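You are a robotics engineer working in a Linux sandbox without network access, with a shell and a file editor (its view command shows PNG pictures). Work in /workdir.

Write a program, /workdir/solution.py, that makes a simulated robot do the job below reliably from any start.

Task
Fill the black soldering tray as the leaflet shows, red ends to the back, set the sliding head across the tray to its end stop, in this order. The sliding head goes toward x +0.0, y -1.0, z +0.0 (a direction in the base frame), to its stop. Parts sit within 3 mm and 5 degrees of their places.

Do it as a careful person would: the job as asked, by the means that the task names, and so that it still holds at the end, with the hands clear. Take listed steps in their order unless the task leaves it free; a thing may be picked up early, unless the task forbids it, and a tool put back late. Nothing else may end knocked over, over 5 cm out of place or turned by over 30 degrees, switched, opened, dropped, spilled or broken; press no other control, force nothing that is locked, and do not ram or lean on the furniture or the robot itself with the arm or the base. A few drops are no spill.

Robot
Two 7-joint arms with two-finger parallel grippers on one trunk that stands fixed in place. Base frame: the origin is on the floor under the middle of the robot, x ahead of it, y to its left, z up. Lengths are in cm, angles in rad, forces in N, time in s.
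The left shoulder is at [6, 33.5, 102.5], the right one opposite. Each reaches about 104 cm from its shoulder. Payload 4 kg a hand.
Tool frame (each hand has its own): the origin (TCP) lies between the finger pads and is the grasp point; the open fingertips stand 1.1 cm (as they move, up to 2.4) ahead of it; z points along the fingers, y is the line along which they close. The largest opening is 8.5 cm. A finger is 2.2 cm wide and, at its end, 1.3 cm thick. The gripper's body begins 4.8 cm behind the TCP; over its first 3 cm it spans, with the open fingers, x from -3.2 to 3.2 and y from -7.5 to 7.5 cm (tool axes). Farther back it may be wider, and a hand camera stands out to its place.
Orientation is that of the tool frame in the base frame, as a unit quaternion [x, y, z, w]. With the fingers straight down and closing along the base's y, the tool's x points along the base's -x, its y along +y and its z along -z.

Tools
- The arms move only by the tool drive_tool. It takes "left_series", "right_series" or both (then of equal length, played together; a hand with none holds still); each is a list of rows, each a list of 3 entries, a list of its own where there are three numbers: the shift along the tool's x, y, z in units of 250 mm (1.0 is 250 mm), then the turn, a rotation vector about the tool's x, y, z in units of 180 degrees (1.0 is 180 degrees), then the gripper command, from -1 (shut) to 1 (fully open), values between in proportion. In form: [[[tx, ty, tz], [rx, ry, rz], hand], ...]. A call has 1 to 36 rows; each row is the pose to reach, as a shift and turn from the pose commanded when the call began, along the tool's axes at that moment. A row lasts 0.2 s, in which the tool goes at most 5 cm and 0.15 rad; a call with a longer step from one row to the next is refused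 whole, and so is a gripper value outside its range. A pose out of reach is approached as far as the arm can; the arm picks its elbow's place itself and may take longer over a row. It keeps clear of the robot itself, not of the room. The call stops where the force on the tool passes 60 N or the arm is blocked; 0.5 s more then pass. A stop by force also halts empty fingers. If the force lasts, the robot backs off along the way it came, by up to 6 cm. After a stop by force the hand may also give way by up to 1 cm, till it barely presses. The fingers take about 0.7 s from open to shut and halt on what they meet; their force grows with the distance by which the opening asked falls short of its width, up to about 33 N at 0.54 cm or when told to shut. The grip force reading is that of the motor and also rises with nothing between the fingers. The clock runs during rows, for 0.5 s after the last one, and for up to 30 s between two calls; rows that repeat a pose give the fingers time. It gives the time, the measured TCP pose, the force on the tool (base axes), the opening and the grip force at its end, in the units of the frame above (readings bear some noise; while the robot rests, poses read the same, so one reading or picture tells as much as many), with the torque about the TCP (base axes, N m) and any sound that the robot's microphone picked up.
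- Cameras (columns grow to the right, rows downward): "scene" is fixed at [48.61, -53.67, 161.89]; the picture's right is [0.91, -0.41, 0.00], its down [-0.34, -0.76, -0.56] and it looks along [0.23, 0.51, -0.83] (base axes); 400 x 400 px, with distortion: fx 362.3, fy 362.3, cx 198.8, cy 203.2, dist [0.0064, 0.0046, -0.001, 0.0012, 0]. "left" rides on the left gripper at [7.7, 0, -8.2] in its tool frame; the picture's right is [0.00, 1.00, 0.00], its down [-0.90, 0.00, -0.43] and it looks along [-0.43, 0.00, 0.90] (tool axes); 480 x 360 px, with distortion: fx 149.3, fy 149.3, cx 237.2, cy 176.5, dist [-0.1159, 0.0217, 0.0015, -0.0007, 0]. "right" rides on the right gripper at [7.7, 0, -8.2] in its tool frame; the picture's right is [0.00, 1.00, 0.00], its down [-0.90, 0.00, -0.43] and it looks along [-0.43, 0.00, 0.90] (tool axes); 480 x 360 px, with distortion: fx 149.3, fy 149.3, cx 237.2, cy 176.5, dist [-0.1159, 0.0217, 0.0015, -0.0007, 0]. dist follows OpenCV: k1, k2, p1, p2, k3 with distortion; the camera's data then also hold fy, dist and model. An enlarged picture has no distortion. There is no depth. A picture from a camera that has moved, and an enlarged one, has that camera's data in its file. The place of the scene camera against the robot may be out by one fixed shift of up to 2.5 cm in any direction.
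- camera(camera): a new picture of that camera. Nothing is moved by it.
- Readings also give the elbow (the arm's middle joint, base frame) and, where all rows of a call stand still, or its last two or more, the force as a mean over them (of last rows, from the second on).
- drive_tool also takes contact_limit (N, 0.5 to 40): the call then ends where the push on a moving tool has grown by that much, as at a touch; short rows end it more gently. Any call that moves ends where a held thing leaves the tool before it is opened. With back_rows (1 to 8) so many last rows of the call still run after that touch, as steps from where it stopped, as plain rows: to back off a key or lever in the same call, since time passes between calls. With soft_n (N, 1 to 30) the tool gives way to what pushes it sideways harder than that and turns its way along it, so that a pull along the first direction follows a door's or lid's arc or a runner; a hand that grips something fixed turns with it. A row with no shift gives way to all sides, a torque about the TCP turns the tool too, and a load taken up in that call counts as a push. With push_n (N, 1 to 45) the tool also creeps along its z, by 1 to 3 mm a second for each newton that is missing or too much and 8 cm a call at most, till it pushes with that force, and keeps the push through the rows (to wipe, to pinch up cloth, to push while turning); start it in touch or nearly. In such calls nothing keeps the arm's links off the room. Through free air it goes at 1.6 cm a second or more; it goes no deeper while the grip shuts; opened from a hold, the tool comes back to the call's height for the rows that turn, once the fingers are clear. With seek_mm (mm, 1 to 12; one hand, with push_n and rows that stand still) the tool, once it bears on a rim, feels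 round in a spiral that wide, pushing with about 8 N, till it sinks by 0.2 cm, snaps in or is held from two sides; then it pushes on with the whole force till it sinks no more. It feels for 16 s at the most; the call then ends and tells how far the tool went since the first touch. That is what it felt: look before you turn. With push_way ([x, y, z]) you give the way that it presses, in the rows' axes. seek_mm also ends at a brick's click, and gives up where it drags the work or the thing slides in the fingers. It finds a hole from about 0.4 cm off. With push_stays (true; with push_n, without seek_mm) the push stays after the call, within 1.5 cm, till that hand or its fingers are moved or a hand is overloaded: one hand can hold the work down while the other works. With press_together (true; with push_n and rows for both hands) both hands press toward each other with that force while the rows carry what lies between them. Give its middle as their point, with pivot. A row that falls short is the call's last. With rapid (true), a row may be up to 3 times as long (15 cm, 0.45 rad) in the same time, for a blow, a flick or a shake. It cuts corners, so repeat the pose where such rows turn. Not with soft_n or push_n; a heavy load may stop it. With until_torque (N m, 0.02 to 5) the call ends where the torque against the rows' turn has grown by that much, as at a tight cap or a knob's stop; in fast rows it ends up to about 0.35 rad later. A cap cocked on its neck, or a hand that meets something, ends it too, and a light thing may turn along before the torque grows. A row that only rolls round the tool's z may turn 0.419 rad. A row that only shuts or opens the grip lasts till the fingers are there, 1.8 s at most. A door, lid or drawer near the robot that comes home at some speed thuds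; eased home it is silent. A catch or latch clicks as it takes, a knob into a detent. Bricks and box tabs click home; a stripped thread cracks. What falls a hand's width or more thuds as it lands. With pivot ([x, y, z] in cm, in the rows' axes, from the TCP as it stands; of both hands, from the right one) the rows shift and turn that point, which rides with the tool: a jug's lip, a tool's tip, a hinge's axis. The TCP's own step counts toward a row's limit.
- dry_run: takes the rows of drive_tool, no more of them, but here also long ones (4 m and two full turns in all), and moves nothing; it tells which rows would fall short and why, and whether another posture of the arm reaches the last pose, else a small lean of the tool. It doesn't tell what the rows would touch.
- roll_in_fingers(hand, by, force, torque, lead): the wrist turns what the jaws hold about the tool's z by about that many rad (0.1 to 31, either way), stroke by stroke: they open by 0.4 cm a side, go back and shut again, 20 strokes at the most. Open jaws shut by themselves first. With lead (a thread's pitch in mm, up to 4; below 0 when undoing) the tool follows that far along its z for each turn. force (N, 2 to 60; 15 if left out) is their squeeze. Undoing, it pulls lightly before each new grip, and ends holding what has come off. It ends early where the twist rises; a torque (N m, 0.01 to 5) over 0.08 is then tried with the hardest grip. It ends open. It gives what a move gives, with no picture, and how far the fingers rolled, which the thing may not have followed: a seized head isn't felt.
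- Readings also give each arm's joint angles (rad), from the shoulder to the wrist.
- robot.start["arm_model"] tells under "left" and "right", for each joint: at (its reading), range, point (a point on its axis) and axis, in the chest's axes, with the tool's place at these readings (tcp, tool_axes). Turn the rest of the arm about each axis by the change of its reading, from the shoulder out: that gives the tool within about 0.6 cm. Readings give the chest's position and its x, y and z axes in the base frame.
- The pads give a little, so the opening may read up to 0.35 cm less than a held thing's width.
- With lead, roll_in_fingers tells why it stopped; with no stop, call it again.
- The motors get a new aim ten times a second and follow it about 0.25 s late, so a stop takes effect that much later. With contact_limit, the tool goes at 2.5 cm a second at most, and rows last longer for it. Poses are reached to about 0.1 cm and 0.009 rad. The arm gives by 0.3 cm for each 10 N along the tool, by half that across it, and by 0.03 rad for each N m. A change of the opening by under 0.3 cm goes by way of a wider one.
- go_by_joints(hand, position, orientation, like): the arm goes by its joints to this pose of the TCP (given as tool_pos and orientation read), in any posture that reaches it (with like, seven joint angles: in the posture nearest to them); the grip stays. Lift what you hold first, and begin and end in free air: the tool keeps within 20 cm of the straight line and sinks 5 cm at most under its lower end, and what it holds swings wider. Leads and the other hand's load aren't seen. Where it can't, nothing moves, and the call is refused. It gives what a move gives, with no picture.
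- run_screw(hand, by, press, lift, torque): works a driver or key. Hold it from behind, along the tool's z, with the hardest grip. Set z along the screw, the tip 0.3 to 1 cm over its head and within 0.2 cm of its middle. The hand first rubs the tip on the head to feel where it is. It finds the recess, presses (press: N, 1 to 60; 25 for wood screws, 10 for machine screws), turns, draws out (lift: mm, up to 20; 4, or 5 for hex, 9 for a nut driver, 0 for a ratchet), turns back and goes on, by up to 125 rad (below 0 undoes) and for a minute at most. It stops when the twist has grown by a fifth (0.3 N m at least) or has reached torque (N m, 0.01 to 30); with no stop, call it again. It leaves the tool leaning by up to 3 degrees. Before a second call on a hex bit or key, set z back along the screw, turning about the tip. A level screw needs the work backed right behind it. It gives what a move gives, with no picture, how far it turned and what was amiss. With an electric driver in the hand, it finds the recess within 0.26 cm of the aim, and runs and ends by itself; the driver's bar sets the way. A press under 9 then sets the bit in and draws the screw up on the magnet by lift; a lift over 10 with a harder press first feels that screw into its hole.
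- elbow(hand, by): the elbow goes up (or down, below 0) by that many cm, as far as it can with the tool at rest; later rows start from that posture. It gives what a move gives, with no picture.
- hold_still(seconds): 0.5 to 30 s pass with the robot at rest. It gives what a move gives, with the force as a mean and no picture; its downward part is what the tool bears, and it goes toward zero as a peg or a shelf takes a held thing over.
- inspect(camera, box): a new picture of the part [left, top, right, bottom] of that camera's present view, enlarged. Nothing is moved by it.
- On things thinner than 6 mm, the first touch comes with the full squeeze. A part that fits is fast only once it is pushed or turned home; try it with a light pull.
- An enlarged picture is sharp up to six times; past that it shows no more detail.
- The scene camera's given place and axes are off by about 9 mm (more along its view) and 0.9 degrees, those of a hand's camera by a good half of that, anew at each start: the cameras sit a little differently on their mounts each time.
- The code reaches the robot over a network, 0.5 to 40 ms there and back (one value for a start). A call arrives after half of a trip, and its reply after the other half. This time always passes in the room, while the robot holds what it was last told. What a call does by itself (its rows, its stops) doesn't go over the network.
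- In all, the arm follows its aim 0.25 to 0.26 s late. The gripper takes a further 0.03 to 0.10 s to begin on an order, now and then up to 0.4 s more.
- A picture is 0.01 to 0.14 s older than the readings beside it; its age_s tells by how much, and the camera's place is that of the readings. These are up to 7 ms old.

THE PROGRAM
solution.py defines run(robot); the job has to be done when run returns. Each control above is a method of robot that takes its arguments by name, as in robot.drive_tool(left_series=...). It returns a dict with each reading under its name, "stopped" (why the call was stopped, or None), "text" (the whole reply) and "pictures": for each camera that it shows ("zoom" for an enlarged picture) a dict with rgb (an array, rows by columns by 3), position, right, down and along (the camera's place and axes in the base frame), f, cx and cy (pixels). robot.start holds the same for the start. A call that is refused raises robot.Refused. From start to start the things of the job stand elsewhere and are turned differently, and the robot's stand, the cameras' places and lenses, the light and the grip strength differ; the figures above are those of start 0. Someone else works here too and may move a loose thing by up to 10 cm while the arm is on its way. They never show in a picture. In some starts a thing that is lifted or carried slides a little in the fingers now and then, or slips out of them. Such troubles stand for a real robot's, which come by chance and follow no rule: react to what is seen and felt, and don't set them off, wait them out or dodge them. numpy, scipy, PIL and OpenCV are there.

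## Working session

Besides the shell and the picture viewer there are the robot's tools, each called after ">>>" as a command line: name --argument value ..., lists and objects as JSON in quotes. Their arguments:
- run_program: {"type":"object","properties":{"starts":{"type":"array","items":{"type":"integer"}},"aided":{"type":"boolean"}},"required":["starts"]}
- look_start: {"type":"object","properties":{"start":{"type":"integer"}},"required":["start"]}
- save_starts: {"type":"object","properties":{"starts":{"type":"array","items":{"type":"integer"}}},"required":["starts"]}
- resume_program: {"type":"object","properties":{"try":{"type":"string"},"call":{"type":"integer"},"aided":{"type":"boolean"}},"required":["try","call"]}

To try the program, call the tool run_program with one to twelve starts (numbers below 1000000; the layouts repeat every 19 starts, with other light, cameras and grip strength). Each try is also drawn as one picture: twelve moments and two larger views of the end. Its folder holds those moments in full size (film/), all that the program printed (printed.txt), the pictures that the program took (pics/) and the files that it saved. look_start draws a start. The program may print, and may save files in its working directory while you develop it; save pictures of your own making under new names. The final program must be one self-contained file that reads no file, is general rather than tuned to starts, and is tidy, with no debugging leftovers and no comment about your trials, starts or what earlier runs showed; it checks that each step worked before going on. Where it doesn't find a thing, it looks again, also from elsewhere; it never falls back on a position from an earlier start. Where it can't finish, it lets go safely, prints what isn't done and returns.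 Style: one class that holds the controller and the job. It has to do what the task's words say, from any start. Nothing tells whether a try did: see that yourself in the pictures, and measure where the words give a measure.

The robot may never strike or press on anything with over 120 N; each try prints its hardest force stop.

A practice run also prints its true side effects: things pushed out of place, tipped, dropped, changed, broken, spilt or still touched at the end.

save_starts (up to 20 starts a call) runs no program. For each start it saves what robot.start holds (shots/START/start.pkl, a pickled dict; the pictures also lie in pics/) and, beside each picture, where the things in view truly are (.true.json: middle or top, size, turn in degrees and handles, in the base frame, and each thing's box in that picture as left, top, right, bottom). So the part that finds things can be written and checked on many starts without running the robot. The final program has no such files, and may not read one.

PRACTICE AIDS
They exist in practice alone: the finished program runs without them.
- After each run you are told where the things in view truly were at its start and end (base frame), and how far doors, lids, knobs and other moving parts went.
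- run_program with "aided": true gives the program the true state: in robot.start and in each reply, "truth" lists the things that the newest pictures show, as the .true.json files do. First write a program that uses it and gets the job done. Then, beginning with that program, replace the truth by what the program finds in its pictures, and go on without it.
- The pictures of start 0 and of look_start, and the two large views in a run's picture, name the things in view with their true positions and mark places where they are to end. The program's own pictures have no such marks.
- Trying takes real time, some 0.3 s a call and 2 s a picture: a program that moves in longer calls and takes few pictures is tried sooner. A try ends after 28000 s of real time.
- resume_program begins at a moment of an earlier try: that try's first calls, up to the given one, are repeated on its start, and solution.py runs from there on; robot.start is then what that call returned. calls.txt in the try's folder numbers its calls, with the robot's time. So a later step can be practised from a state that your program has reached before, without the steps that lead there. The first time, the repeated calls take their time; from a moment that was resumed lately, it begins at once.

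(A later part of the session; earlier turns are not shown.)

```bash
cd /workdir/dev/src; sed -n 1,290p e_job.py
```

```text
    # ------------------------------------------------------------ finding loose parts

    def on_tray(self, pose):
        """A pose's position in the tray's frame."""
        return carry(inv(self.tray), pose[:3, 3])

    def known(self, model):
        return [part for part in self.loose if part.model is model]

    def forget(self, parts):
        self.loose = [part for part in self.loose if all(part is not other for other in parts)]

    def seated(self, model):
        return [self.tray @ slot.pose for slot in self.slots if slot.filled and slot.model is model]

    def accounted_for(self, model):
        """The poses of all parts of one kind that are in their slots or known to lie elsewhere."""
        return self.seated(model) + [part.pose for part in self.known(model)]

    def enter(self, model, pose, examined):
        """List a loose part, unless it is one that is accounted for or it cannot be on the bench."""
        x, y, z = self.on_tray(pose)
        new = all(distance(pose, other) > 1 for other in self.accounted_for(model))
        if new and x < 32 and abs(y) < 52 and BENCH - .5 < z < 6:
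            self.loose.append(Record(model=model, pose=pose, examined=examined))

    def notice(self, view, model):
        """Take a closer look at each patch in a view that may be an unknown part of some kind."""
        height = self.tray[2, 3] + BENCH + 1.3
        marks = [carry(self.tray, (7.15, y, -.36)) for y in COLUMNS if model is PANEL]
        screens = [(pose, grown(BAR.boxes, .4)) for pose in self.seated(BAR)]
        for place, yaw in patches(view, model.patch, height, screens):
            points = marks + [carry(pose, model.patch.centre) for pose in self.accounted_for(model)]
            if any(norm(on_level(view, pixels(view, point), height)[0] - place) < .8 for point in points):
                continue
            closer = self.look(place, 3 + model.bounds[1] + .8 * model.patch.centre[0])
            pose, quality = identify(closer, model, place, yaw)
            self.note("identify", model.name, quality, twist(pose))
            if quality > .65:
                self.enter(model, self.grounded(view, model, pose), examined=False)

    def surfaced(self, view, bar):
        """A bar's pose without its roll, moved toward the camera until it is not sunk into what lies under it."""
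        bar = flat(bar[:3, 3], heading(bar)) @ frame(turn=(0, -np.arcsin(bar[2, 0]), 0))
        supports, nearer = np.vstack([self.ground, TRAY.slab]), unit(view.eye - bar[:3, 3])
        poses = [shifted(bar, step * nearer) for step in np.arange(0, 7, .2)]
        points = skin(BAR.bounds, 1)
        return next((pose for pose in poses if gap(carry(inv(self.tray) @ pose, points), supports) > -.3), bar)

    def grounded(self, view, model, pose):
        """A pose set upright and moved along the line of sight onto the bench, if the part seems to stand there."""
        level = self.tray[2, 3] + BENCH - model.bounds[4]
        place = on_level(view, pixels(view, pose[:3, 3]), level)[0]
        upright = flat(.25 * pose[:3, 3] + .75 * place, heading(pose))
        apart = gap(carry(inv(self.tray) @ upright, skin(model.bounds, 1)), self.ground[1:]) > -.1
        if model is BAR:
            return upright if apart and pose[2, 3] < level + 1 else self.surfaced(view, pose)
        standing = model is LINK and apart and pose[2, 2] > .99 and abs(pose[2, 3] - level) < 1
        return upright if standing else pose

    def examine(self, part):
        """Settle from several slanting views how a tumbled link lies; one view often leaves that open."""
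        point, views = part.pose[:3, 3], []
        self.forget([part])
        self.use("left" if self.on_tray(part.pose)[1] > -5 else "right")
        self.asked[self.hand] = FULL_OPENING
        for yaw in (0, -50, -100, 50, -150):
            pose = next(self.viewpoints(point, 17, (-5, 10, 25, 45), (yaw,)), None)
            if pose is not None and len(views) < 3:
                self.travel(pose)
                views.append(self.look(point, 4))
        if not views:
            return
        pose, quality = reconcile(views, part.model, point)
        self.note("EXAMINE", quality, len(views), pose[:3, 3], "tilt", np.degrees(np.arccos(pose[2, 2])))
        if quality > .62:
            self.enter(part.model, pose, examined=True)

    def examine_all(self):
        for part in self.known(LINK):
            if is_tumbled(part) and not part.examined:
                self.examine(part)

    def missing(self, model):
        """How many parts of one kind are neither in their slots nor known to lie elsewhere."""
        return sum(slot.model is model for slot in self.slots) - len(self.accounted_for(model))

    def survey(self, model, variant):
        """Look over the bench, from the likeliest place on, until all parts of one kind are accounted for."""
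        away = 28 + .42 * model.bounds[1]
        for spot in sorted(self.SPOTS, key=lambda spot: norm(spot - self.on_tray(self.sought)[:2])):
            if self.missing(model) <= 0:
                return
            self.use("left" if spot[1] > 0 else "right")
            point = carry(self.tray, (*spot, BENCH))
            poses = list(islice(self.viewpoints(point, away), 2 * variant + 1))
            if poses:
                self.asked[self.hand] = FULL_OPENING
                self.travel(poses[-1])
                self.notice(self.look(point, away - 12.5), model)
                self.examine_all()

    def map_rack(self):
        """Note where the rack stands, from the panels that lie on it."""
        places = [self.on_tray(part.pose) for part in self.known(PANEL)]
        pieces = [RACK + np.repeat((x, y, -.85), 2) for x, y, z in places if x < -10 and z > -1.4]
        self.ground = np.vstack([GROUND, *pieces])

    # ------------------------------------------------------------ choosing a part and a grasp

    def wrist_turn(self, hand, start, goal):
        return np.degrees(abs(attitude(hand, goal) - attitude(hand, start))[2])

    def placing(self, hand, start, slot, hold, width, margin=1.0, swings=(0,)):
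        """The nearest pose, in the tray's frame, in which a part that is held in some way can be set into a slot."""
        targets = [slot.pose @ flat(yaw=turn) for turn in slot.model.turns]
        targets.sort(key=lambda target: self.wrist_turn(hand, start, self.tray @ target @ inv(hold)))
        for target in [target @ frame(turn=swing * hold[1, :3]) for target, swing in product(targets, swings)]:
            tool = self.tray @ target @ inv(hold)
            if (tool[2, 2] < -.55 and tool[2, 0] > -.4 and reaches(hand, shifted(tool, self.ABOVE))
                    and self.room(tool, MACHINE, width) > margin and self.room(tool, TRAY.boxes, width) > .08
                    and self.room(tool, GROUND, width) > -.15):
                return target
        return None

    def carrying(self, hand, tool, slot, grasp):
        """What it costs to bring a part from a grasp into a slot, with a fresh grasp on the way if need be."""
        hold = pinched(inv(grasp.tool))
        target = self.placing(hand, tool, slot, hold, grasp.width, 2.5)
        if target is None:
            _, tilt, fall = set_down(frame(), slot.model, hold, grasp.width)
            return 4 + tilt / 10 + 4 * (tilt > 42) + 2 * fall
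        return self.wrist_turn(hand, tool, self.tray @ target @ inv(hold)) / 150

    def leeway(self, tool, opening, part):
        """How far the open hand stays from everything but the part that it is after."""
        points = carry(tool, gripper_skin(opening))
        others = [(other.pose, other.model.boxes) for other in self.loose if other is not part]
        others += [(self.tray @ slot.pose, slot.model.boxes) for slot in self.slots if slot.filled]
        others = [other for other in others if distance(other[0], tool) < 7 + other[1].max()]
        return min(gap(carry(inv(pose), points), boxes) for pose, boxes in [(self.tray, FIXTURES), *others])

    def way_out(self, hand, tool, grasp, part):
        """The roomiest straight way from a grasp up into the open, and the room along it."""
        def room(way):
            rooms = [self.leeway(shifted(tool, way * share), grasp.opening, part) for share in (.15, .3, .5, .75, 1)]
            return min(.9, *rooms)

        back, aside = -tool[:3, 2], np.array([0, SIDE[hand], 0])
        ways = [4.2 * unit(way) for way in (part.pose[:3, :3] @ grasp.up, back, back + (.4, 0, 0), back + .4 * aside)]
        rooms = [room(way) if way[2] > 2 and reaches(hand, shifted(tool, way)) else -9 for way in ways]
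        return ways[np.argmax(rooms)], max(rooms)

    def plan(self, slot, parts, hands=HANDS):
        """The best part for a slot, and the hand and grasp with which to take it."""
        best = Record(cost=45, part=None)
        for (part, ways), hand in product([(part, ways_to_take(part)) for part in parts], hands):
            middle = self.on_tray(part.pose)
            base = (norm(middle - slot.pose[:3, 3]) / 25 + .5 * (hand != self.hand)
                    + max(0, -SIDE[hand] * middle[1]) / 10 + max(0, -SIDE[hand] * slot.pose[1, 3]) / 10)
            for grasp in ways:
                cost, tool = base + grasp.cost, part.pose @ grasp.tool
                if cost > best.cost:
                    break
                if (not reaches(hand, tool) or tool[2, 2] > -.55
                        or self.room(tool, self.ground, grasp.width or grasp.opening) < -.12):
                    continue
                room = self.leeway(tool, grasp.opening, part)
                cost += sum(4 for other in self.failed if distance(tool, other) < 1 and angle(tool, other) < 12)
                cost += 3 * max(0, -tool[2, 0] - .2)
                if cost + crowding(room) < best.cost and grasp.width:
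                    cost += self.carrying(hand, tool, slot, grasp)
                if cost + crowding(room) < best.cost:
                    way, room_out = self.way_out(hand, tool, grasp, part)
                    cost += crowding(min(room, room_out))
                    if cost < best.cost:
                        best = Record(cost=cost, part=part, hand=hand, grasp=grasp, way=way, room=min(room, room_out))
        return best if best.part else None

    # ------------------------------------------------------------ picking up

    def best_seen(self, model, pose):
        """Where to look for a part under the hand; of a bar, the end on the camera's side has to be in view."""
        along = pose[:3, 0] * (self.here()[:3, 0] @ pose[:3, 0])
        return pose[:3, 3] + 6 * along * (model is BAR)

    def sight(self, part):
        """A part's pose as seen from close by, or None if it is no longer there."""
        model = part.model
        view = self.look(self.best_seen(model, part.pose), 3.5 + .8 * model.bounds[1])
        turns, tilt = np.arange(-2, 3) * 5 / model.bounds[1], .02 if part.pose[2, 2] > .995 else .1
        for edges in model.close_ups or [model]:
            rolls = np.unique(np.arange(-3, 4) * edges.sway)
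            guesses = [part.pose @ flat(yaw=turn) @ frame(turn=(roll, 0, 0)) for turn, roll in product(turns, rolls)]
            pose, quality = locate(view, edges, guesses, 1.0, (.5, .5, .3, max(tilt, edges.sway), tilt, .2))
            self.note("sight", quality, twist(inv(part.pose) @ pose))
            if quality > .78:
                break
        if quality < (.5 if part.examined else .78):
            part.examined = False
            for place, yaw in patches(view, model.patch, part.pose[2, 3]):
                if norm(place - carry(part.pose, model.patch.centre)) < 1.2 + model.patch.play:
                    pose, quality = max((pose, quality), identify(view, model, place, yaw), key=lambda find: find[1])
                    self.note("resight", quality, twist(inv(part.pose) @ pose))
        return self.grounded(view, model, pose) if quality > .5 else None

    def grip(self, part, grasp):
        """Shut the fingers on a part. It counts as held if it has the right width; a tumbled link has many."""
        self.set_opening(0)
        self.forget([part])
        narrowest, widest = (.55, 2.5) if is_tumbled(part) else (grasp.width - .35, grasp.width + .25)
        if narrowest < self.opening() < widest:
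            self.held = Record(model=part.model, width=self.opening(), narrowest=narrowest - .2,
                               hold=pinched(inv(self.here()) @ part.pose))
            self.vacated.append(part)
        else:
            self.set_opening(grasp.opening)

    def sweep_out(self, part, grasp):
        """Close the fingers most of the way, at an even height, so that one of them pushes a link along."""
        start = self.here()
        for opening in (7.6, 6.4, 4.8, 2.4):
            self.drive([start @ frame((0, 0, fingertip(FULL_OPENING) - fingertip(opening)))])
            self.set_opening(opening)
        self.set_opening(3.2)
        part.pose, part.examined = part.pose @ frame(grasp.sweep), False

    def pick(self, plan):
        """Take a part up, unless it turns out to lie elsewhere than thought, or has to be swept out first."""
        part, grasp = plan.part, plan.grasp
        self.note("PLAN", plan.hand, part.model.name, part.pose[:3, 3], "cost", plan.cost, "room", plan.room, "att", np.degrees(attitude(plan.hand, part.pose @ grasp.tool)).round(), grasp.width, grasp.opening, plan.way)
        self.use(plan.hand)
        self.set_opening(grasp.opening if grasp.width else 2)
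        self.failed.append(part.pose @ grasp.tool)
        self.sought = part.pose
        self.travel(shifted(part.pose @ grasp.tool, plan.way))
        self.set_opening(grasp.opening)
        pose = self.sight(part)
        if pose is None:
            self.forget([part])
            raise Mishap(f"a {part.model.name} is not where it was")
        tool = pose @ grasp.tool
        moved, part.pose = distance(pose, part.pose) > .7 or angle(pose, part.pose) > 12, pose
        room = self.leeway(tool, grasp.opening, part)
        self.note("room now", room, "stretch", stretch(self.hand, tool))
        if moved or room < min(plan.room, .5) - .15 or stretch(self.hand, tool) > REACH + .25:
            part.examined = part.examined and not moved
            self.failed.pop()
            return
        legs = [(shifted(tool, .85 * plan.way), .4), (shifted(tool, .45 * plan.way), .4), (tool, .18)]
        left = self.feel(legs, 4) if room > .6 else self.feel(legs, 7, soft=3)
        self.note("approach left", left)
        down = left < 1.3 * grasp.bite
        if down and grasp.width:
            self.grip(part, grasp)
        elif down:
            self.sweep_out(part, grasp)
        above = shifted(self.here(), plan.way * (1 - left / norm(plan.way)))
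        if self.feel([(above, .5)], 12, soft=30 if room > .6 else 5) > 3 and self.held:
            self.let_go()
        if self.held or down and not grasp.width:
            self.failed.pop()
        else:
            raise Mishap(f"a {part.model.name} could not be gripped")

    def take_over(self, bar, giver, slot):
        """Grip a bar beside the hand that holds it out, in a way that suits a slot; gives the new hold, or None."""
        def cost(grasp):
            tool = bar @ grasp.tool
            apart = gap(carry(inv(giver) @ tool, gripper_skin(3.2)), gripper_boxes(3.2))
            target = self.placing(self.hand, tool, slot, inv(grasp.tool), grasp.width, 2)
            strain = 10 if target is None else max(0, stretch(self.hand, self.tray @ target @ grasp.tool) - REACH + 4)
            return grasp.cost + 2 * strain + 100 * (apart < 1.8 or not reaches(self.hand, tool))

        grasp = min(BAR.handovers, key=cost).tool
        self.set_opening(3.2)
        self.travel(bar @ shifted(grasp, self.ABOVE))
        view = self.look(self.best_seen(BAR, bar), 15)
        bar, quality = locate(view, BAR.seated, [bar], 1.0, (.5, .5, .03, .01, .003, .05))
        self.note("held out", quality, twist(inv(view.tool) @ bar), twist(grasp))
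        if quality < .5 or self.feel([(bar @ shifted(grasp, (0, 0, 2)), .4), (bar @ grasp, .2)], 4) > .5:
            return None
        self.set_opening(0)
        if not BAR.narrow < self.opening() < 1.65:
            return None
        return Record(model=BAR, width=self.opening(), narrowest=.85, hold=pinched(inv(self.here()) @ bar))

    def hand_over(self, slot):
        """A bar that feels narrow is held by its holed faces; pass it to the other hand, a quarter turn round."""
        giver, taker = HANDS[::SIDE[self.hand]]
```

```bash
cd /workdir/dev/src; sed -n 290,570p e_job.py; cat z_run.py; cat ../tail.py ../t_full.py ../lg3.sh ../lg4.sh /tmp/w/v1.py; ls /workdir/runs | tail -20
```

```text
        giver, taker = HANDS[::SIDE[self.hand]]
        given, taken = self.held, None
        hold, roll = given.hold @ flat(yaw=180 * (given.hold[0, 0] < 0)), SIDE[giver] * np.pi / 4
        self.travel(self.tray @ frame((-4, -6, 4.8), (-roll, 0, 0)) @ inv(hold))
        try:
            self.hand, self.held = taker, None
            taken = self.take_over(self.tool[giver] @ hold @ frame(turn=(2 * roll, 0, 0)), self.tool[giver], slot)
        finally:
            self.hand, keeper = (giver, taker) if taken else (taker, giver)
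            self.set_opening(3.2)
            self.move(self.here() @ frame((0, 0, -6)))
            self.use(keeper)
            self.held = taken or given
        if not taken:
            raise Mishap("the other hand did not get hold of a bar")

    # ------------------------------------------------------------ setting down

    def look_at_slot(self, slot, pose):
        """A view of a part at or over its slot, and the tray's pose as that view shows it."""
        model = slot.model
        view = self.look(self.best_seen(model, pose) + (0, 0, -1), 4 + (.7 if model is BAR else .55) * model.bounds[1])
        screens = [(pose, model.bounds[None])]
        screens += [(self.tray @ other.pose, other.model.bounds[None]) for other in self.slots if other.filled]
        tray, quality = locate(view, TRAY, [self.tray], .4, (.3, .3, .2, .0005, .0005, .02), screens)
        self.note("local tray", quality, twist(inv(self.tray) @ tray))
        return view, tray if quality > .5 else self.tray

    def check_hold(self, view):
        """Measure how the part sits in the fingers; tells whether it could be made out."""
        model, hold = self.held.model, self.held.hold
        edges, ways = model.gripped or model, [unit(np.cross(view.tool[:3, 1], (0, 0, 1)))]
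        across, reach = abs(hold[1, :3]) > .7, min(1.3, .2 * model.bounds[1])
        spread = np.r_[np.where(across, .1, (reach, reach, reach / 4)), np.where(across, .03, .01)]
        pose, quality = locate(view, edges, [view.tool @ hold], reach, spread, ways=ways)
        self.note("hold", quality, twist(inv(view.tool @ hold) @ pose), twist(inv(view.tool) @ pose)[:3])
        if quality < .82:
            slips = [shifted(view.tool @ hold @ frame(turn=tilt * hold[1, :3]), (0, 0, -drop))
                     for drop, tilt in product(np.arange(-1, 7) * .17, np.arange(-4, 5) * model.swing)]
            slid, fitting = locate(view, edges, slips, reach, spread * (1, 1, 2, 2, 2, 1), ways=ways)
            self.note("wide hold", fitting, twist(inv(view.tool @ hold) @ slid))
            if fitting > max(.65, quality + .15):
                pose, quality = slid, fitting
        if quality > .55:
            self.held.hold = inv(view.tool) @ pose
        return quality > .55

    def let_go(self):
        """Open the fingers wider than any of the part, and draw them off it."""
        span = np.ptp(carry(self.held.hold, skin(self.held.model.bounds, np.inf))[:, 1])
        self.held = None
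        self.set_opening(max(span, self.opening()) + .45)
        self.feel([(shifted(self.here(), (0, 0, 3.8)), .5)], 12)

    def line_up(self, slot):
        """Bring the held part over its slot; gives the tool pose that will seat it, or None if there is none."""
        tray, looked_from = self.tray, None
        swings = (0, .05, -.05, .1, -.1) if slot.model is LINK else (0,)
        for _ in range(5):
            target = self.placing(self.hand, self.here(), slot, self.held.hold, self.held.width, swings=swings)
            if target is None:
                break
            tool = tray @ target @ inv(self.held.hold)
            hover = shifted(tool, self.HOVER)
            if looked_from is not None and distance(looked_from, hover) < .7 and angle(looked_from, hover) < 3:
                return tool
            if distance(self.here(), hover) > 1.5 or angle(self.here(), hover) > 10:
                self.travel(shifted(tool, self.ABOVE))
            self.feel([(hover, .5)], 4)
            view, tray = self.look_at_slot(slot, self.here() @ self.held.hold)
            if not self.check_hold(view):
                break
            looked_from = view.tool
        return None

    def insert(self, slot):
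        """Lower the held part into its slot, wobbling it if it catches; tells whether it went in."""
        aside = self.tray[:3, 0] * .2 * np.sign(slot.pose[0, 3]) * (slot.model is PANEL)
        for wobble in (.1 * (slot.model is BAR), .1, .15, .1):
            tool = self.line_up(slot)
            if tool is None:
                break
            legs = [(shifted(tool, aside + (0, 0, 2.3)), .4)]
            if slot.model is PANEL:
                legs += [(shifted(tool, aside + (0, 0, .9)), .25), (shifted(tool, (0, 0, .65)), .15)]
            left = self.feel(legs + [(shifted(tool, (0, 0, -.12)), .06 if wobble else .11)], 8 if wobble else 5, wobble)
            self.note("INSERT", slot.model.name, "wobble", wobble, "left", left)
            if left < .35:
                self.let_go()
                return True
            self.feel([(shifted(self.here(), (0, 0, 3.5 - left)), .5)], 12)
        return False

    def suits_for_leaving(self, tool):
        """Whether the held part can be left at a tool pose, and taken well from there even if it falls over."""
        pose = tool @ self.held.hold
        corners, top = carry(pose, skin(self.held.model.bounds, 1)), pose[:3, 2]
        again = leaning(pose[:3, 3] + (0, 0, 2), np.degrees(np.arctan2(-top[1], -top[0])), 45)
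        tools = [tool, again] if top[2] < .75 else [tool]
        raised = GROUND[1] if self.held.model is PANEL else self.ground[1:]
        return (all(reaches(self.hand, shifted(tool, self.ABOVE)) for tool in tools)
                and all(self.leeway(tool, round(self.held.width + 1.5, 1), None) > 1 for tool in tools)
                and self.room(tool, self.ground, self.held.width) > -.15 and self.room(tool, NEIGHBOURS) > 1
                and gap(carry(inv(self.tray), corners), np.vstack([MACHINE, NEIGHBOURS, raised])) > 1
                and all(gap(carry(inv(part.pose), corners), part.model.boxes) > 2 for part in self.loose))

    def put_aside(self):
        """Set the held part down on a free place, as nearly upright as the hand can, to take it afresh."""
        model, hand, hold = self.held.model, self.hand, self.held.hold
        places = [part.pose @ flat(yaw=yaw) for part in self.vacated for yaw in (0, 180)
                  if part.model is model is not LINK and part.pose[2, 2] > .998 and self.on_tray(part.pose)[0] < 10]
        places += [self.tray @ flat((x, SIDE[hand] * y, BENCH - model.bounds[4]), yaw)
                   for x, y, yaw in product((5, -1, -6), (34, 38, 41), range(0, 360, 30))]
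        tools = [set_down(place, model, hold, self.held.width)[0] for place in places]
        tools.sort(key=lambda tool: distance(tool, self.here()) + self.wrist_turn(hand, self.here(), tool) / 8)
        tool = next(filter(self.suits_for_leaving, tools), None)
        if tool is None:
            raise Mishap("there is no free place on the bench")
        self.note("ASIDE", (tool @ hold)[:3, 3], "tilt", np.degrees(np.arccos(min(1, (tool @ hold)[2, 2]))), "att", np.degrees(attitude(hand, tool)).round())
        self.travel(shifted(tool, self.ABOVE))
        self.feel([(shifted(tool, (0, 0, 1.5)), .4), (shifted(tool, (0, 0, -.8)), .12)], 3)
        self.sought = self.here() @ hold
        self.failed.append(self.here())
        self.let_go()

    def looks_seated(self, slot):
        """Whether the hand's camera shows a part lying true in a slot."""
        view, tray = self.look_at_slot(slot, self.tray @ slot.pose)
        edges = slot.model.seated or slot.model
        pose, quality = locate(view, edges, [tray @ slot.pose], .4, (.3, .3, .1, .03, .03, .1))
        off, corners = inv(tray @ slot.pose) @ pose, skin(slot.model.bounds, np.inf)
        worst = norm(carry(off, corners) - corners, axis=1).max()
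        self.note("SEATED", slot.model.name, quality, worst, twist(off))
        return quality > .55 and worst < (.6 if slot.model is BAR else .33) and abs(twist(off)[5]) < np.radians(4)

    def is_seated(self, slot):
        """Check a slot from where the hand is and, in doubt, from better places."""
        if self.looks_seated(slot):
            return True
        self.asked[self.hand] = FULL_OPENING
        for pose in islice(self.viewpoints((self.tray @ slot.pose)[:3, 3], 17 + slot.model.bounds[1]), 0, 4, 3):
            self.travel(pose)
            if self.looks_seated(slot):
                return True
        return False

    def fetch(self, slot):
        """Look for parts that suit a slot, as far as need be, and take one up; strays on the tray come first."""
        model = slot.model
        self.examine_all()
        if not self.known(model) or self.missing(model) > 0 and self.searches < 2:
            self.survey(model, self.searches % 3)
            self.searches += self.missing(model) > 0
        if self.ground is GROUND:
            self.map_rack()
        strays = [part for part in self.known(model) if norm(self.on_tray(part.pose)[:2] / (10.5, 18), np.inf) < 1]
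        inside = [part for part in strays if distance(part.pose, self.tray @ slot.pose) < .6]
        if inside and self.is_seated(slot):
            slot.filled = True
            self.forget(inside)
            return
        plan = self.plan(slot, strays) or self.plan(slot, self.known(model))
        if plan is None:
            self.forget(self.known(model))
            self.searches += 1
        else:
            self.pick(plan)

    def fill(self, slot):
        """Get a part into a slot, starting over after any mishap."""
        self.sought, self.searches = self.tray @ flat((*slot.model.usual, 0)), 0
        for _ in range(20):
            try:
                if not self.held:
                    self.fetch(slot)
                if self.held and slot.model is BAR and self.held.width < BAR.narrow:
                    self.hand_over(slot)
                if self.held and self.insert(slot):
                    self.sought = self.here()
                    slot.filled = self.is_seated(slot)
                elif self.held:
                    self.put_aside()
            except Mishap as mishap:
                self.note("MISHAP", mishap)
                self.sought = self.here()
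                self.withdraw()
            if slot.filled:
                return
        raise Mishap(f"a {slot.model.name} would not go into its place")

    def fill_all(self, model):
        """Fill the slots for one kind of part, and look them over once more before they get covered."""
        slots = [slot for slot in self.slots if slot.model is model]
        for _ in range(3):
            for slot in slots:
                if not slot.filled:
                    self.fill(slot)
            self.asked[self.hand] = FULL_OPENING
            self.travel(next(self.viewpoints(self.tray[:3, 3], 24)))
            for slot in slots:
                slot.filled = self.is_seated(slot)
            if all(slot.filled for slot in slots):
                return
        raise Mishap(f"a {model.name} does not stay in its place")

    # ------------------------------------------------------------ the head

    def handle_grip(self, along):
        return self.tray @ leaning((0, along, 17.2), -30, 30)

    def find_head(self, likely):
        """How far along the rail the head stands, going by its yellow spool; the likeliest place is tried first."""
        for along in [likely, *range(HEAD_START, HEAD_STOP - 1, -8)]:
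            self.move(shifted(self.handle_grip(along), (-3, 0, 7)))
            view = self.look(carry(self.tray, (10, along, 11)), 12)
            spots = np.argwhere(coloured(view, (58, 90), 70))[:, ::-1]
            points = carry(inv(self.tray), on_level(view, spots, self.tray[2, 3] + 12.5))
            places = points[(abs(points[:, 0] - 10.2) < 3) & (abs(points[:, 1] - along) < 9), 1]
            if len(places) > 100:
                low, high = np.percentile(places, (3, 97))
                self.note("HEAD", len(places), low, high)
                if 2.3 < high - low < 5:
                    return (low + high) / 2
        raise Mishap("the head is not to be found")

    def slide_head(self):
        """Take the head by its handle and ease it along the rail to its stop."""
        self.use("left")
        self.asked[self.hand] = FULL_OPENING
        self.travel(shifted(self.handle_grip(HEAD_START), (-3, 0, 7)))
        along = self.find_head(HEAD_START)
        for _ in range(4):
            self.move(shifted(self.handle_grip(along), (-3, 0, 7)))
            if self.feel([(self.handle_grip(along), .5)], 6) < .5:
                self.set_opening(0)
            felt_stop = False
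            if 2.4 < self.opening() < 4.5:
                self.feel([(self.handle_grip(min(along, HEAD_STOP + 1)), .5)], 25, soft=10)
                felt_stop = self.feel([(self.handle_grip(HEAD_STOP - 1.2), .1)], 10, soft=10) > .3
            self.set_opening(FULL_OPENING)
            self.move(shifted(self.here(), (-3, 0, 7)))
            along = self.find_head(self.on_tray(self.here())[1])
            if felt_stop and along < HEAD_STOP + .6:
                self.move(self.home_pose())
                return
        raise Mishap("the head did not get to its stop")

    # ------------------------------------------------------------ the whole job

    def give_up(self):
        """Set down whatever is held, and take the hand away."""
        for step in (self.withdraw, lambda: self.held and self.put_aside(), lambda: self.travel(self.home_pose())):
            try:
                step()
            except Mishap as mishap:
                print(f"While clearing up, {mishap}.")

    def run(self):
        try:
            for self.hand in HANDS:
                self.untwist()
            for hand in HANDS[::-1]:
                self.use(hand)
                self.calibrate()
            for model in (PANEL, LINK, BAR):
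                self.fill_all(model)
            self.slide_head()
            print("Done: the tray is filled and the head stands at its stop.")
        except Mishap as mishap:
            missing = ", ".join(slot.model.name for slot in self.slots if not slot.filled) or "none"
            print(f"Not done: {mishap}. Parts not in place: {missing}. The head is not at its stop.")
            if self.tray is not None:
                self.give_up()


def run(robot):
    TrayJob(robot).run()

import pickle as _pickle
_log=open('log.txt','w',buffering=1)
def log(*a): print(*a,file=_log)
np.set_printoptions(suppress=True,precision=3,linewidth=190)
class Spy:
    def __init__(s,robot):
        s.robot=robot; s.start=robot.start; s.Refused=robot.Refused; s.n=0; s.truth=None; s.t=0
    def __getattr__(s,name):
        f=getattr(s.robot,name)
        def g(**k):
            try: r=f(**k)
            except s.Refused as e:
                log('REFUSED',name,e); raise
            s.n+=1; s.last=r; s.t=r.get('time',s.t)
            if r.get('truth') is not None: s.truth=r['truth']
            if name not in('inspect','camera'):
                h='left' if 'left_series' in k or k.get('hand')=='left' else 'right'
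                o={a:b for a,b in k.items() if 'series' not in a and a not in('hand','position','orientation','like')}
                if h+'_tool_pos' in r:
                    log(f"  [{s.n}] t={r['time']:.1f} {name[:5]} {h[0]} n={len(k.get(h+'_series',[]))} p={r[h+'_tool_pos']} F={r[h+'_ft_force']} w={r[h+'_gripper_width']} g={r[h+'_grasp_force']} q={np.round(r[h+'_joint angles'],1).tolist()} {o or ''} {(r['stopped'] or '')[:100]}")
                t=r['text']
                extra=[l for l in t.split('\n') if not any(l.startswith(p) for p in ('time','left_','right_','chest','left joints allow','right joints allow','stops so far'))]
                if extra and any(x.strip() for x in extra) and 'changed by as much' not in t: log('     TEXT',' | '.join(extra)[:400])
            return r
        return g
class Dev(TrayJob):
    k=0
    def note(s,*a): log('#',*[round(float(x),3) if isinstance(x,(float,np.floating)) else x for x in a])
    def look(s,point,radius):
        v=super().look(point,radius); s.k+=1; v.k=s.k; hand=s.hand
        pic=s.robot.last['pictures']['zoom']
        import sys
        who=sys._getframe(1).f_code.co_name; who2=sys._getframe(2).f_code.co_name
        _pickle.dump(dict(pic=pic,tool=v.tool,mount=s.mount[hand],opening=s.opening(),hand=hand,tray=s.tray,truth=s.robot.truth,who=who,who2=who2,point=point,filled=[x.filled for x in s.slots],hold=None if not s.held else (s.held.model.name,s.held.hold)),open(f'v{s.k:03d}.pkl','wb'))
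        log(f'  [{s.robot.n}] look {s.k} {who} {hand} {np.round(point,1)} r={radius:.1f}')
        if s.robot.truth and who in('sight','look_at_slot','put_aside'):
            near=[t for t in s.robot.truth if 'yaw' in t and any(n in t['name'] for n in('solar','link','bar'))]
            if near:
                t=min(near,key=lambda t:norm(np.array(t['centre'])-point)); log('   truth',t['name'][-5:],t['centre'],t['yaw'],t['tilt'])
        return v
    def fill(s,slot):
        pass
        s.save(); log('# FILL',s.slots.index(slot) if 0 else [x is slot for x in s.slots].index(True),slot.model.name,'call',s.robot.n,'t',s.robot.t)
        return super().fill(slot)
    def save(s):
        d={k:getattr(s,k) for k in('mount','tool','averaged','asked','hand','tray','ground','failed')}
        d['filled']=[x.filled for x in s.slots]
        for k in('loose','vacated'): d[k]=[(p.model.name,p.pose) for p in getattr(s,k)]
        d['lens']={h:{k:(v if k!='rgb' else v[:,:,:1]*0) for k,v in s.lens[h].items()} for h in HANDS}
        _pickle.dump(d,open(f'state{s.robot.n}.pkl','wb'))
    @classmethod
    def resume(cls,robot,f):
        d=_pickle.load(open(f,'rb')); n=int(f.split('state')[-1][:-4])
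        spy=Spy(robot); spy.n=n; spy.start=dict(robot.start,pictures=d['lens']); s=cls(spy)
        M=dict(panel=PANEL,link=LINK,bar=BAR)
        for k in('mount','tool','averaged','asked','hand','tray','ground','failed'): setattr(s,k,d[k])
        for k in('loose','vacated'): setattr(s,k,[Record(model=M[a],pose=b,examined=False) for a,b in d[k]])
        for x,y in zip(s.slots,d['filled']): x.filled=y
        return s
def run(robot):
    Dev(Spy(robot)).run()
#!/bin/bash
# lg3.sh RUN [FROM] [TO]: key events only; plain slots are left out
sed -n "/${2:-FILL}/,${3:-\$}p" /workdir/runs/$1/log.txt | grep -E '^# (FILL|PLAN|CHAOS|MISHAP|INSERT|ASIDE|EXAMINE|SEATED|HEAD|resight|wide)|REFUSED|NOT DONE' | python3 -c "
import sys,re
blocks=[[]]
for l in sys.stdin:
    l=re.sub(r'\s+',' ',l.strip('# \n')).replace('[ ','['); w=l.split()
    if w[0]=='SEATED' and float(w[2])>.6 and float(w[3])<.3: continue
    if w[0]=='INSERT' and float(w[5])<.2 and (float(w[3])==0 or w[1]=='bar'): continue
    if w[0]=='wide' and float(w[2])>.75: continue
    l=re.sub(r'(\d\.\d)\d+',r'\1',l) if w[0] in('PLAN','ASIDE','EXAMINE') else re.sub(r'(\d\.\d\d)\d+',r'\1',l)
    if w[0]=='PLAN': l=l[:l.rindex('[')]
    if w[0] in('FILL','HEAD') : blocks.append([])
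    blocks[-1].append(l)
for b in blocks:
    if len(b)>2 or any('NOT' in x or 'MISHAP' in x for x in b): print('\n  '.join(b))
"
#!/bin/bash
grep -E '^# (FILL|PLAN|CHAOS|MISHAP|INSERT|ASIDE|TRUTH|HANDOVER|identify)|REFUSED' /workdir/runs/$1/log.txt | sed -E 's/([0-9]\.[0-9])[0-9]+/\1/g; s/  */ /g; s/\[ /[/g; s/ att .*//' | cut -c1-130
exec(open('/workdir/dev/lib.py').read())
ims=[]
for a in sys.argv[1:]:
    run,ks=a.split(':')
    for k in ks.split(','):
        d=load(f'/workdir/runs/{run}/v{int(k):03d}.pkl'); im=d['pic']['rgb'].copy()
        s=480/im.shape[1]; im=cv2.resize(im,None,fx=s,fy=s,interpolation=cv2.INTER_AREA)
        cv2.putText(im,f'{run} {k} {d["who"]}',(4,14),0,.45,(255,255,0)); ims.append(im)
show('/tmp/w/a.png',tile(ims,3))
043_start119
043_start120
043_start121
043_start122
044_start21
044_start22
044_start24
044_start26
044_start28
044_start30
044_start32
044_start35
045_start21
045_start23
045_start24
045_start25
045_start27
045_start29
045_start31
045_start33
```

```bash
cd /workdir; for r in 045_start21 045_start29 045_start31; do echo == $r; grep -nE '^# (FILL|PLAN|CHAOS|MISHAP|INSERT|ASIDE|TRUTH|identify)|look [0-9]+ (survey|notice)' runs/$r/log.txt | sed -E 's/([0-9]\.[0-9][0-9])[0-9]+/\1/g; s/  */ /g; s/\[ /[/g; s/ att .*//' | cut -c1-120 | awk '/CHAOS/{f=1} f{print; n++} n>26{exit}'; done
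```

```text
== 045_start21
159:# CHAOS drop panel 29 36
163:# MISHAP a part slipped out of the fingers
165: [96] look 35 survey right [70.4 -10. 73.9] r=16.7
166: [97] look 36 notice right [84.9 -26.8 75.2] r=7.9
167:# identify panel 0.0 [84.45 -23.61 76.25 0. 0. -1.55]
169: [99] look 37 survey right [56.4 -12. 73.9] r=16.7
172: [102] look 38 survey left [70.4 6. 73.9] r=16.7
173: [103] look 39 notice left [54.5 16.1 75.2] r=7.9
174:# identify panel 1.0 [56.96 16.56 75.48 0.01 0.00 3.10]
177: [106] look 40 survey right [70.4 -34. 73.9] r=16.7
178: [107] look 41 notice right [84.6 -20.5 75.2] r=7.9
179:# identify panel 0.0 [84.41 -23.74 76.25 0. 0. 1.58]
182: [110] look 42 survey left [56.4 6. 73.9] r=16.7
185: [113] look 43 survey right [56.4 -32. 73.9] r=16.7
187: [115] look 44 survey right [84.4 -38. 73.9] r=16.7
188: [116] look 45 notice right [81.4 -19.8 75.2] r=7.9
189:# identify panel 0.0 [81.80 -17.89 76.25 0. 0. -1.55]
191: [118] look 46 survey right [66.4 -46. 73.9] r=16.7
194: [121] look 47 survey left [87.4 25. 73.9] r=16.7
195: [122] look 48 notice left [83. 22.5 75.2] r=7.9
196:# identify panel 0.63 [83.01 24.04 74.15 0.56 0.47 -1.51]
198: [124] look 49 survey left [56.4 26. 73.9] r=16.7
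200: [126] look 50 survey left [70.4 33. 73.9] r=16.7
201: [127] look 51 notice left [84.7 22.3 75.2] r=7.9
202:# identify panel 0.0 [83.85 25.10 76.25 0. 0. -1.56]
204: [129] look 52 survey left [84.4 38. 73.9] r=16.7
205: [130] look 53 notice left [81.5 20.5 75.2] r=7.9
== 045_start29
77:# CHAOS drop panel 5 7
81:# MISHAP a part slipped out of the fingers
83: [54] look 25 survey left [70.5 6. 74.1] r=16.7
84: [55] look 26 notice left [75.5 9. 75.4] r=7.9
85:# identify panel 0.57 [73.34 8.44 74.32 -0.14 0.20 0.32]
87: [57] look 27 survey left [56.5 6. 74.1] r=16.7
90: [60] look 28 survey right [70.5 -10. 74.1] r=16.7
91: [61] look 29 notice right [84.6 -26.4 75.4] r=7.9
92:# identify panel 0.0 [84.13 -23.18 76.40 -0. -0. -1.57]
93: [62] look 30 notice right [75.4 9.6 75.4] r=7.9
94:# identify panel 0.41 [72.94 7.72 77.79 -0.19 0.49 0.50]
97: [65] look 31 survey left [87.6 24.9 74.1] r=16.7
98: [66] look 32 notice left [77.4 -0.8 75.4] r=7.9
99:# identify panel 0.38 [79.66 -2.20 73.48 0.32 -0.26 3.02 ]
100: [67] look 33 notice left [95.8 12.7 75.4] r=7.9
101:# identify panel 0.33 [94.77 9.99 74.51 -0.1 0.24 0.66]
102: [68] look 34 notice left [82.1 21.6 75.4] r=7.9
103:# identify panel 0.73 [82.07 23.07 73.96 0.00 0.00 -1.56]
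104:# PLAN left panel [57.14 0.28 75.44] cost 1.83 room 0.9
125:# INSERT panel wobble 0.0 left 2.31
134:# INSERT panel wobble 0.1 left 2.11
149:# INSERT panel wobble 0.15 left 1.62
158:# INSERT panel wobble 0.1 left 1.71
160:# ASIDE [57.40 13.67 76.39] tilt 0.68
166: [106] look 41 survey left [56.5 6. 74.1] r=16.7
167: [107] look 42 notice left [59.9 13.7 75.4] r=7.9
168:# identify panel 1.0 [57.33 13.65 75.44 -0.00 0.00 -0.03]
== 045_start31
75:# CHAOS drop panel 7 8
79:# MISHAP a part slipped out of the fingers
81: [52] look 24 survey left [70.4 6. 73.9] r=16.7
82: [53] look 25 notice left [76.3 7.4 75.2] r=7.9
83:# identify panel 0.86 [73.55 7.39 75.99 0.00 -0.01 -0.00]
88:# FILL 1 panel call 54 t 108.7
89:# PLAN left panel [53.94 19.59 75.52] cost 2.22 room 0.9
100:# CHAOS drop panel 6 10
104:# MISHAP a part slipped out of the fingers
106: [65] look 28 survey left [70.4 6. 73.9] r=16.7
109: [68] look 29 survey right [70.4 -10. 73.9] r=16.7
110: [69] look 30 notice right [84.7 -26.3 75.2] r=7.9
111:# identify panel 0.0 [84.47 -23.17 76.25 0. 0. -1.56]
114: [72] look 31 survey left [56.4 6. 73.9] r=16.7
117: [75] look 32 survey right [56.4 -12. 73.9] r=16.7
120: [78] look 33 survey left [87.4 25. 73.9] r=16.7
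121: [79] look 34 notice left [83.4 22.4 75.2] r=7.9
122:# identify panel 0.46 [83.00 23.94 74.89 0.45 0.44 -1.55]
124: [81] look 35 survey left [56.4 26. 73.9] r=16.7
126: [83] look 36 survey left [70.4 33. 73.9] r=16.7
127: [84] look 37 notice left [84.8 21.8 75.2] r=7.9
128:# identify panel 0.0 [85.16 23.44 73.85 -0. -0. -1.57]
129: [85] look 38 notice left [60.4 43.5 75.2] r=7.9
130:# identify panel 0.22 [60.16 45.83 76.17 0.17 0.22 -1.29]
133: [88] look 39 survey right [70.4 -34. 73.9] r=16.7
134: [89] look 40 notice right [84.6 -20.8 75.2] r=7.9
135:# identify panel 0.0 [84.28 -18.47 76.25 0. 0. -1.56]
```

```bash
cd /workdir; python3 /tmp/w/v1.py 045_start21:35,38 045_start29:25,26,30 045_start31:28,29
```

```text
(no output)
```

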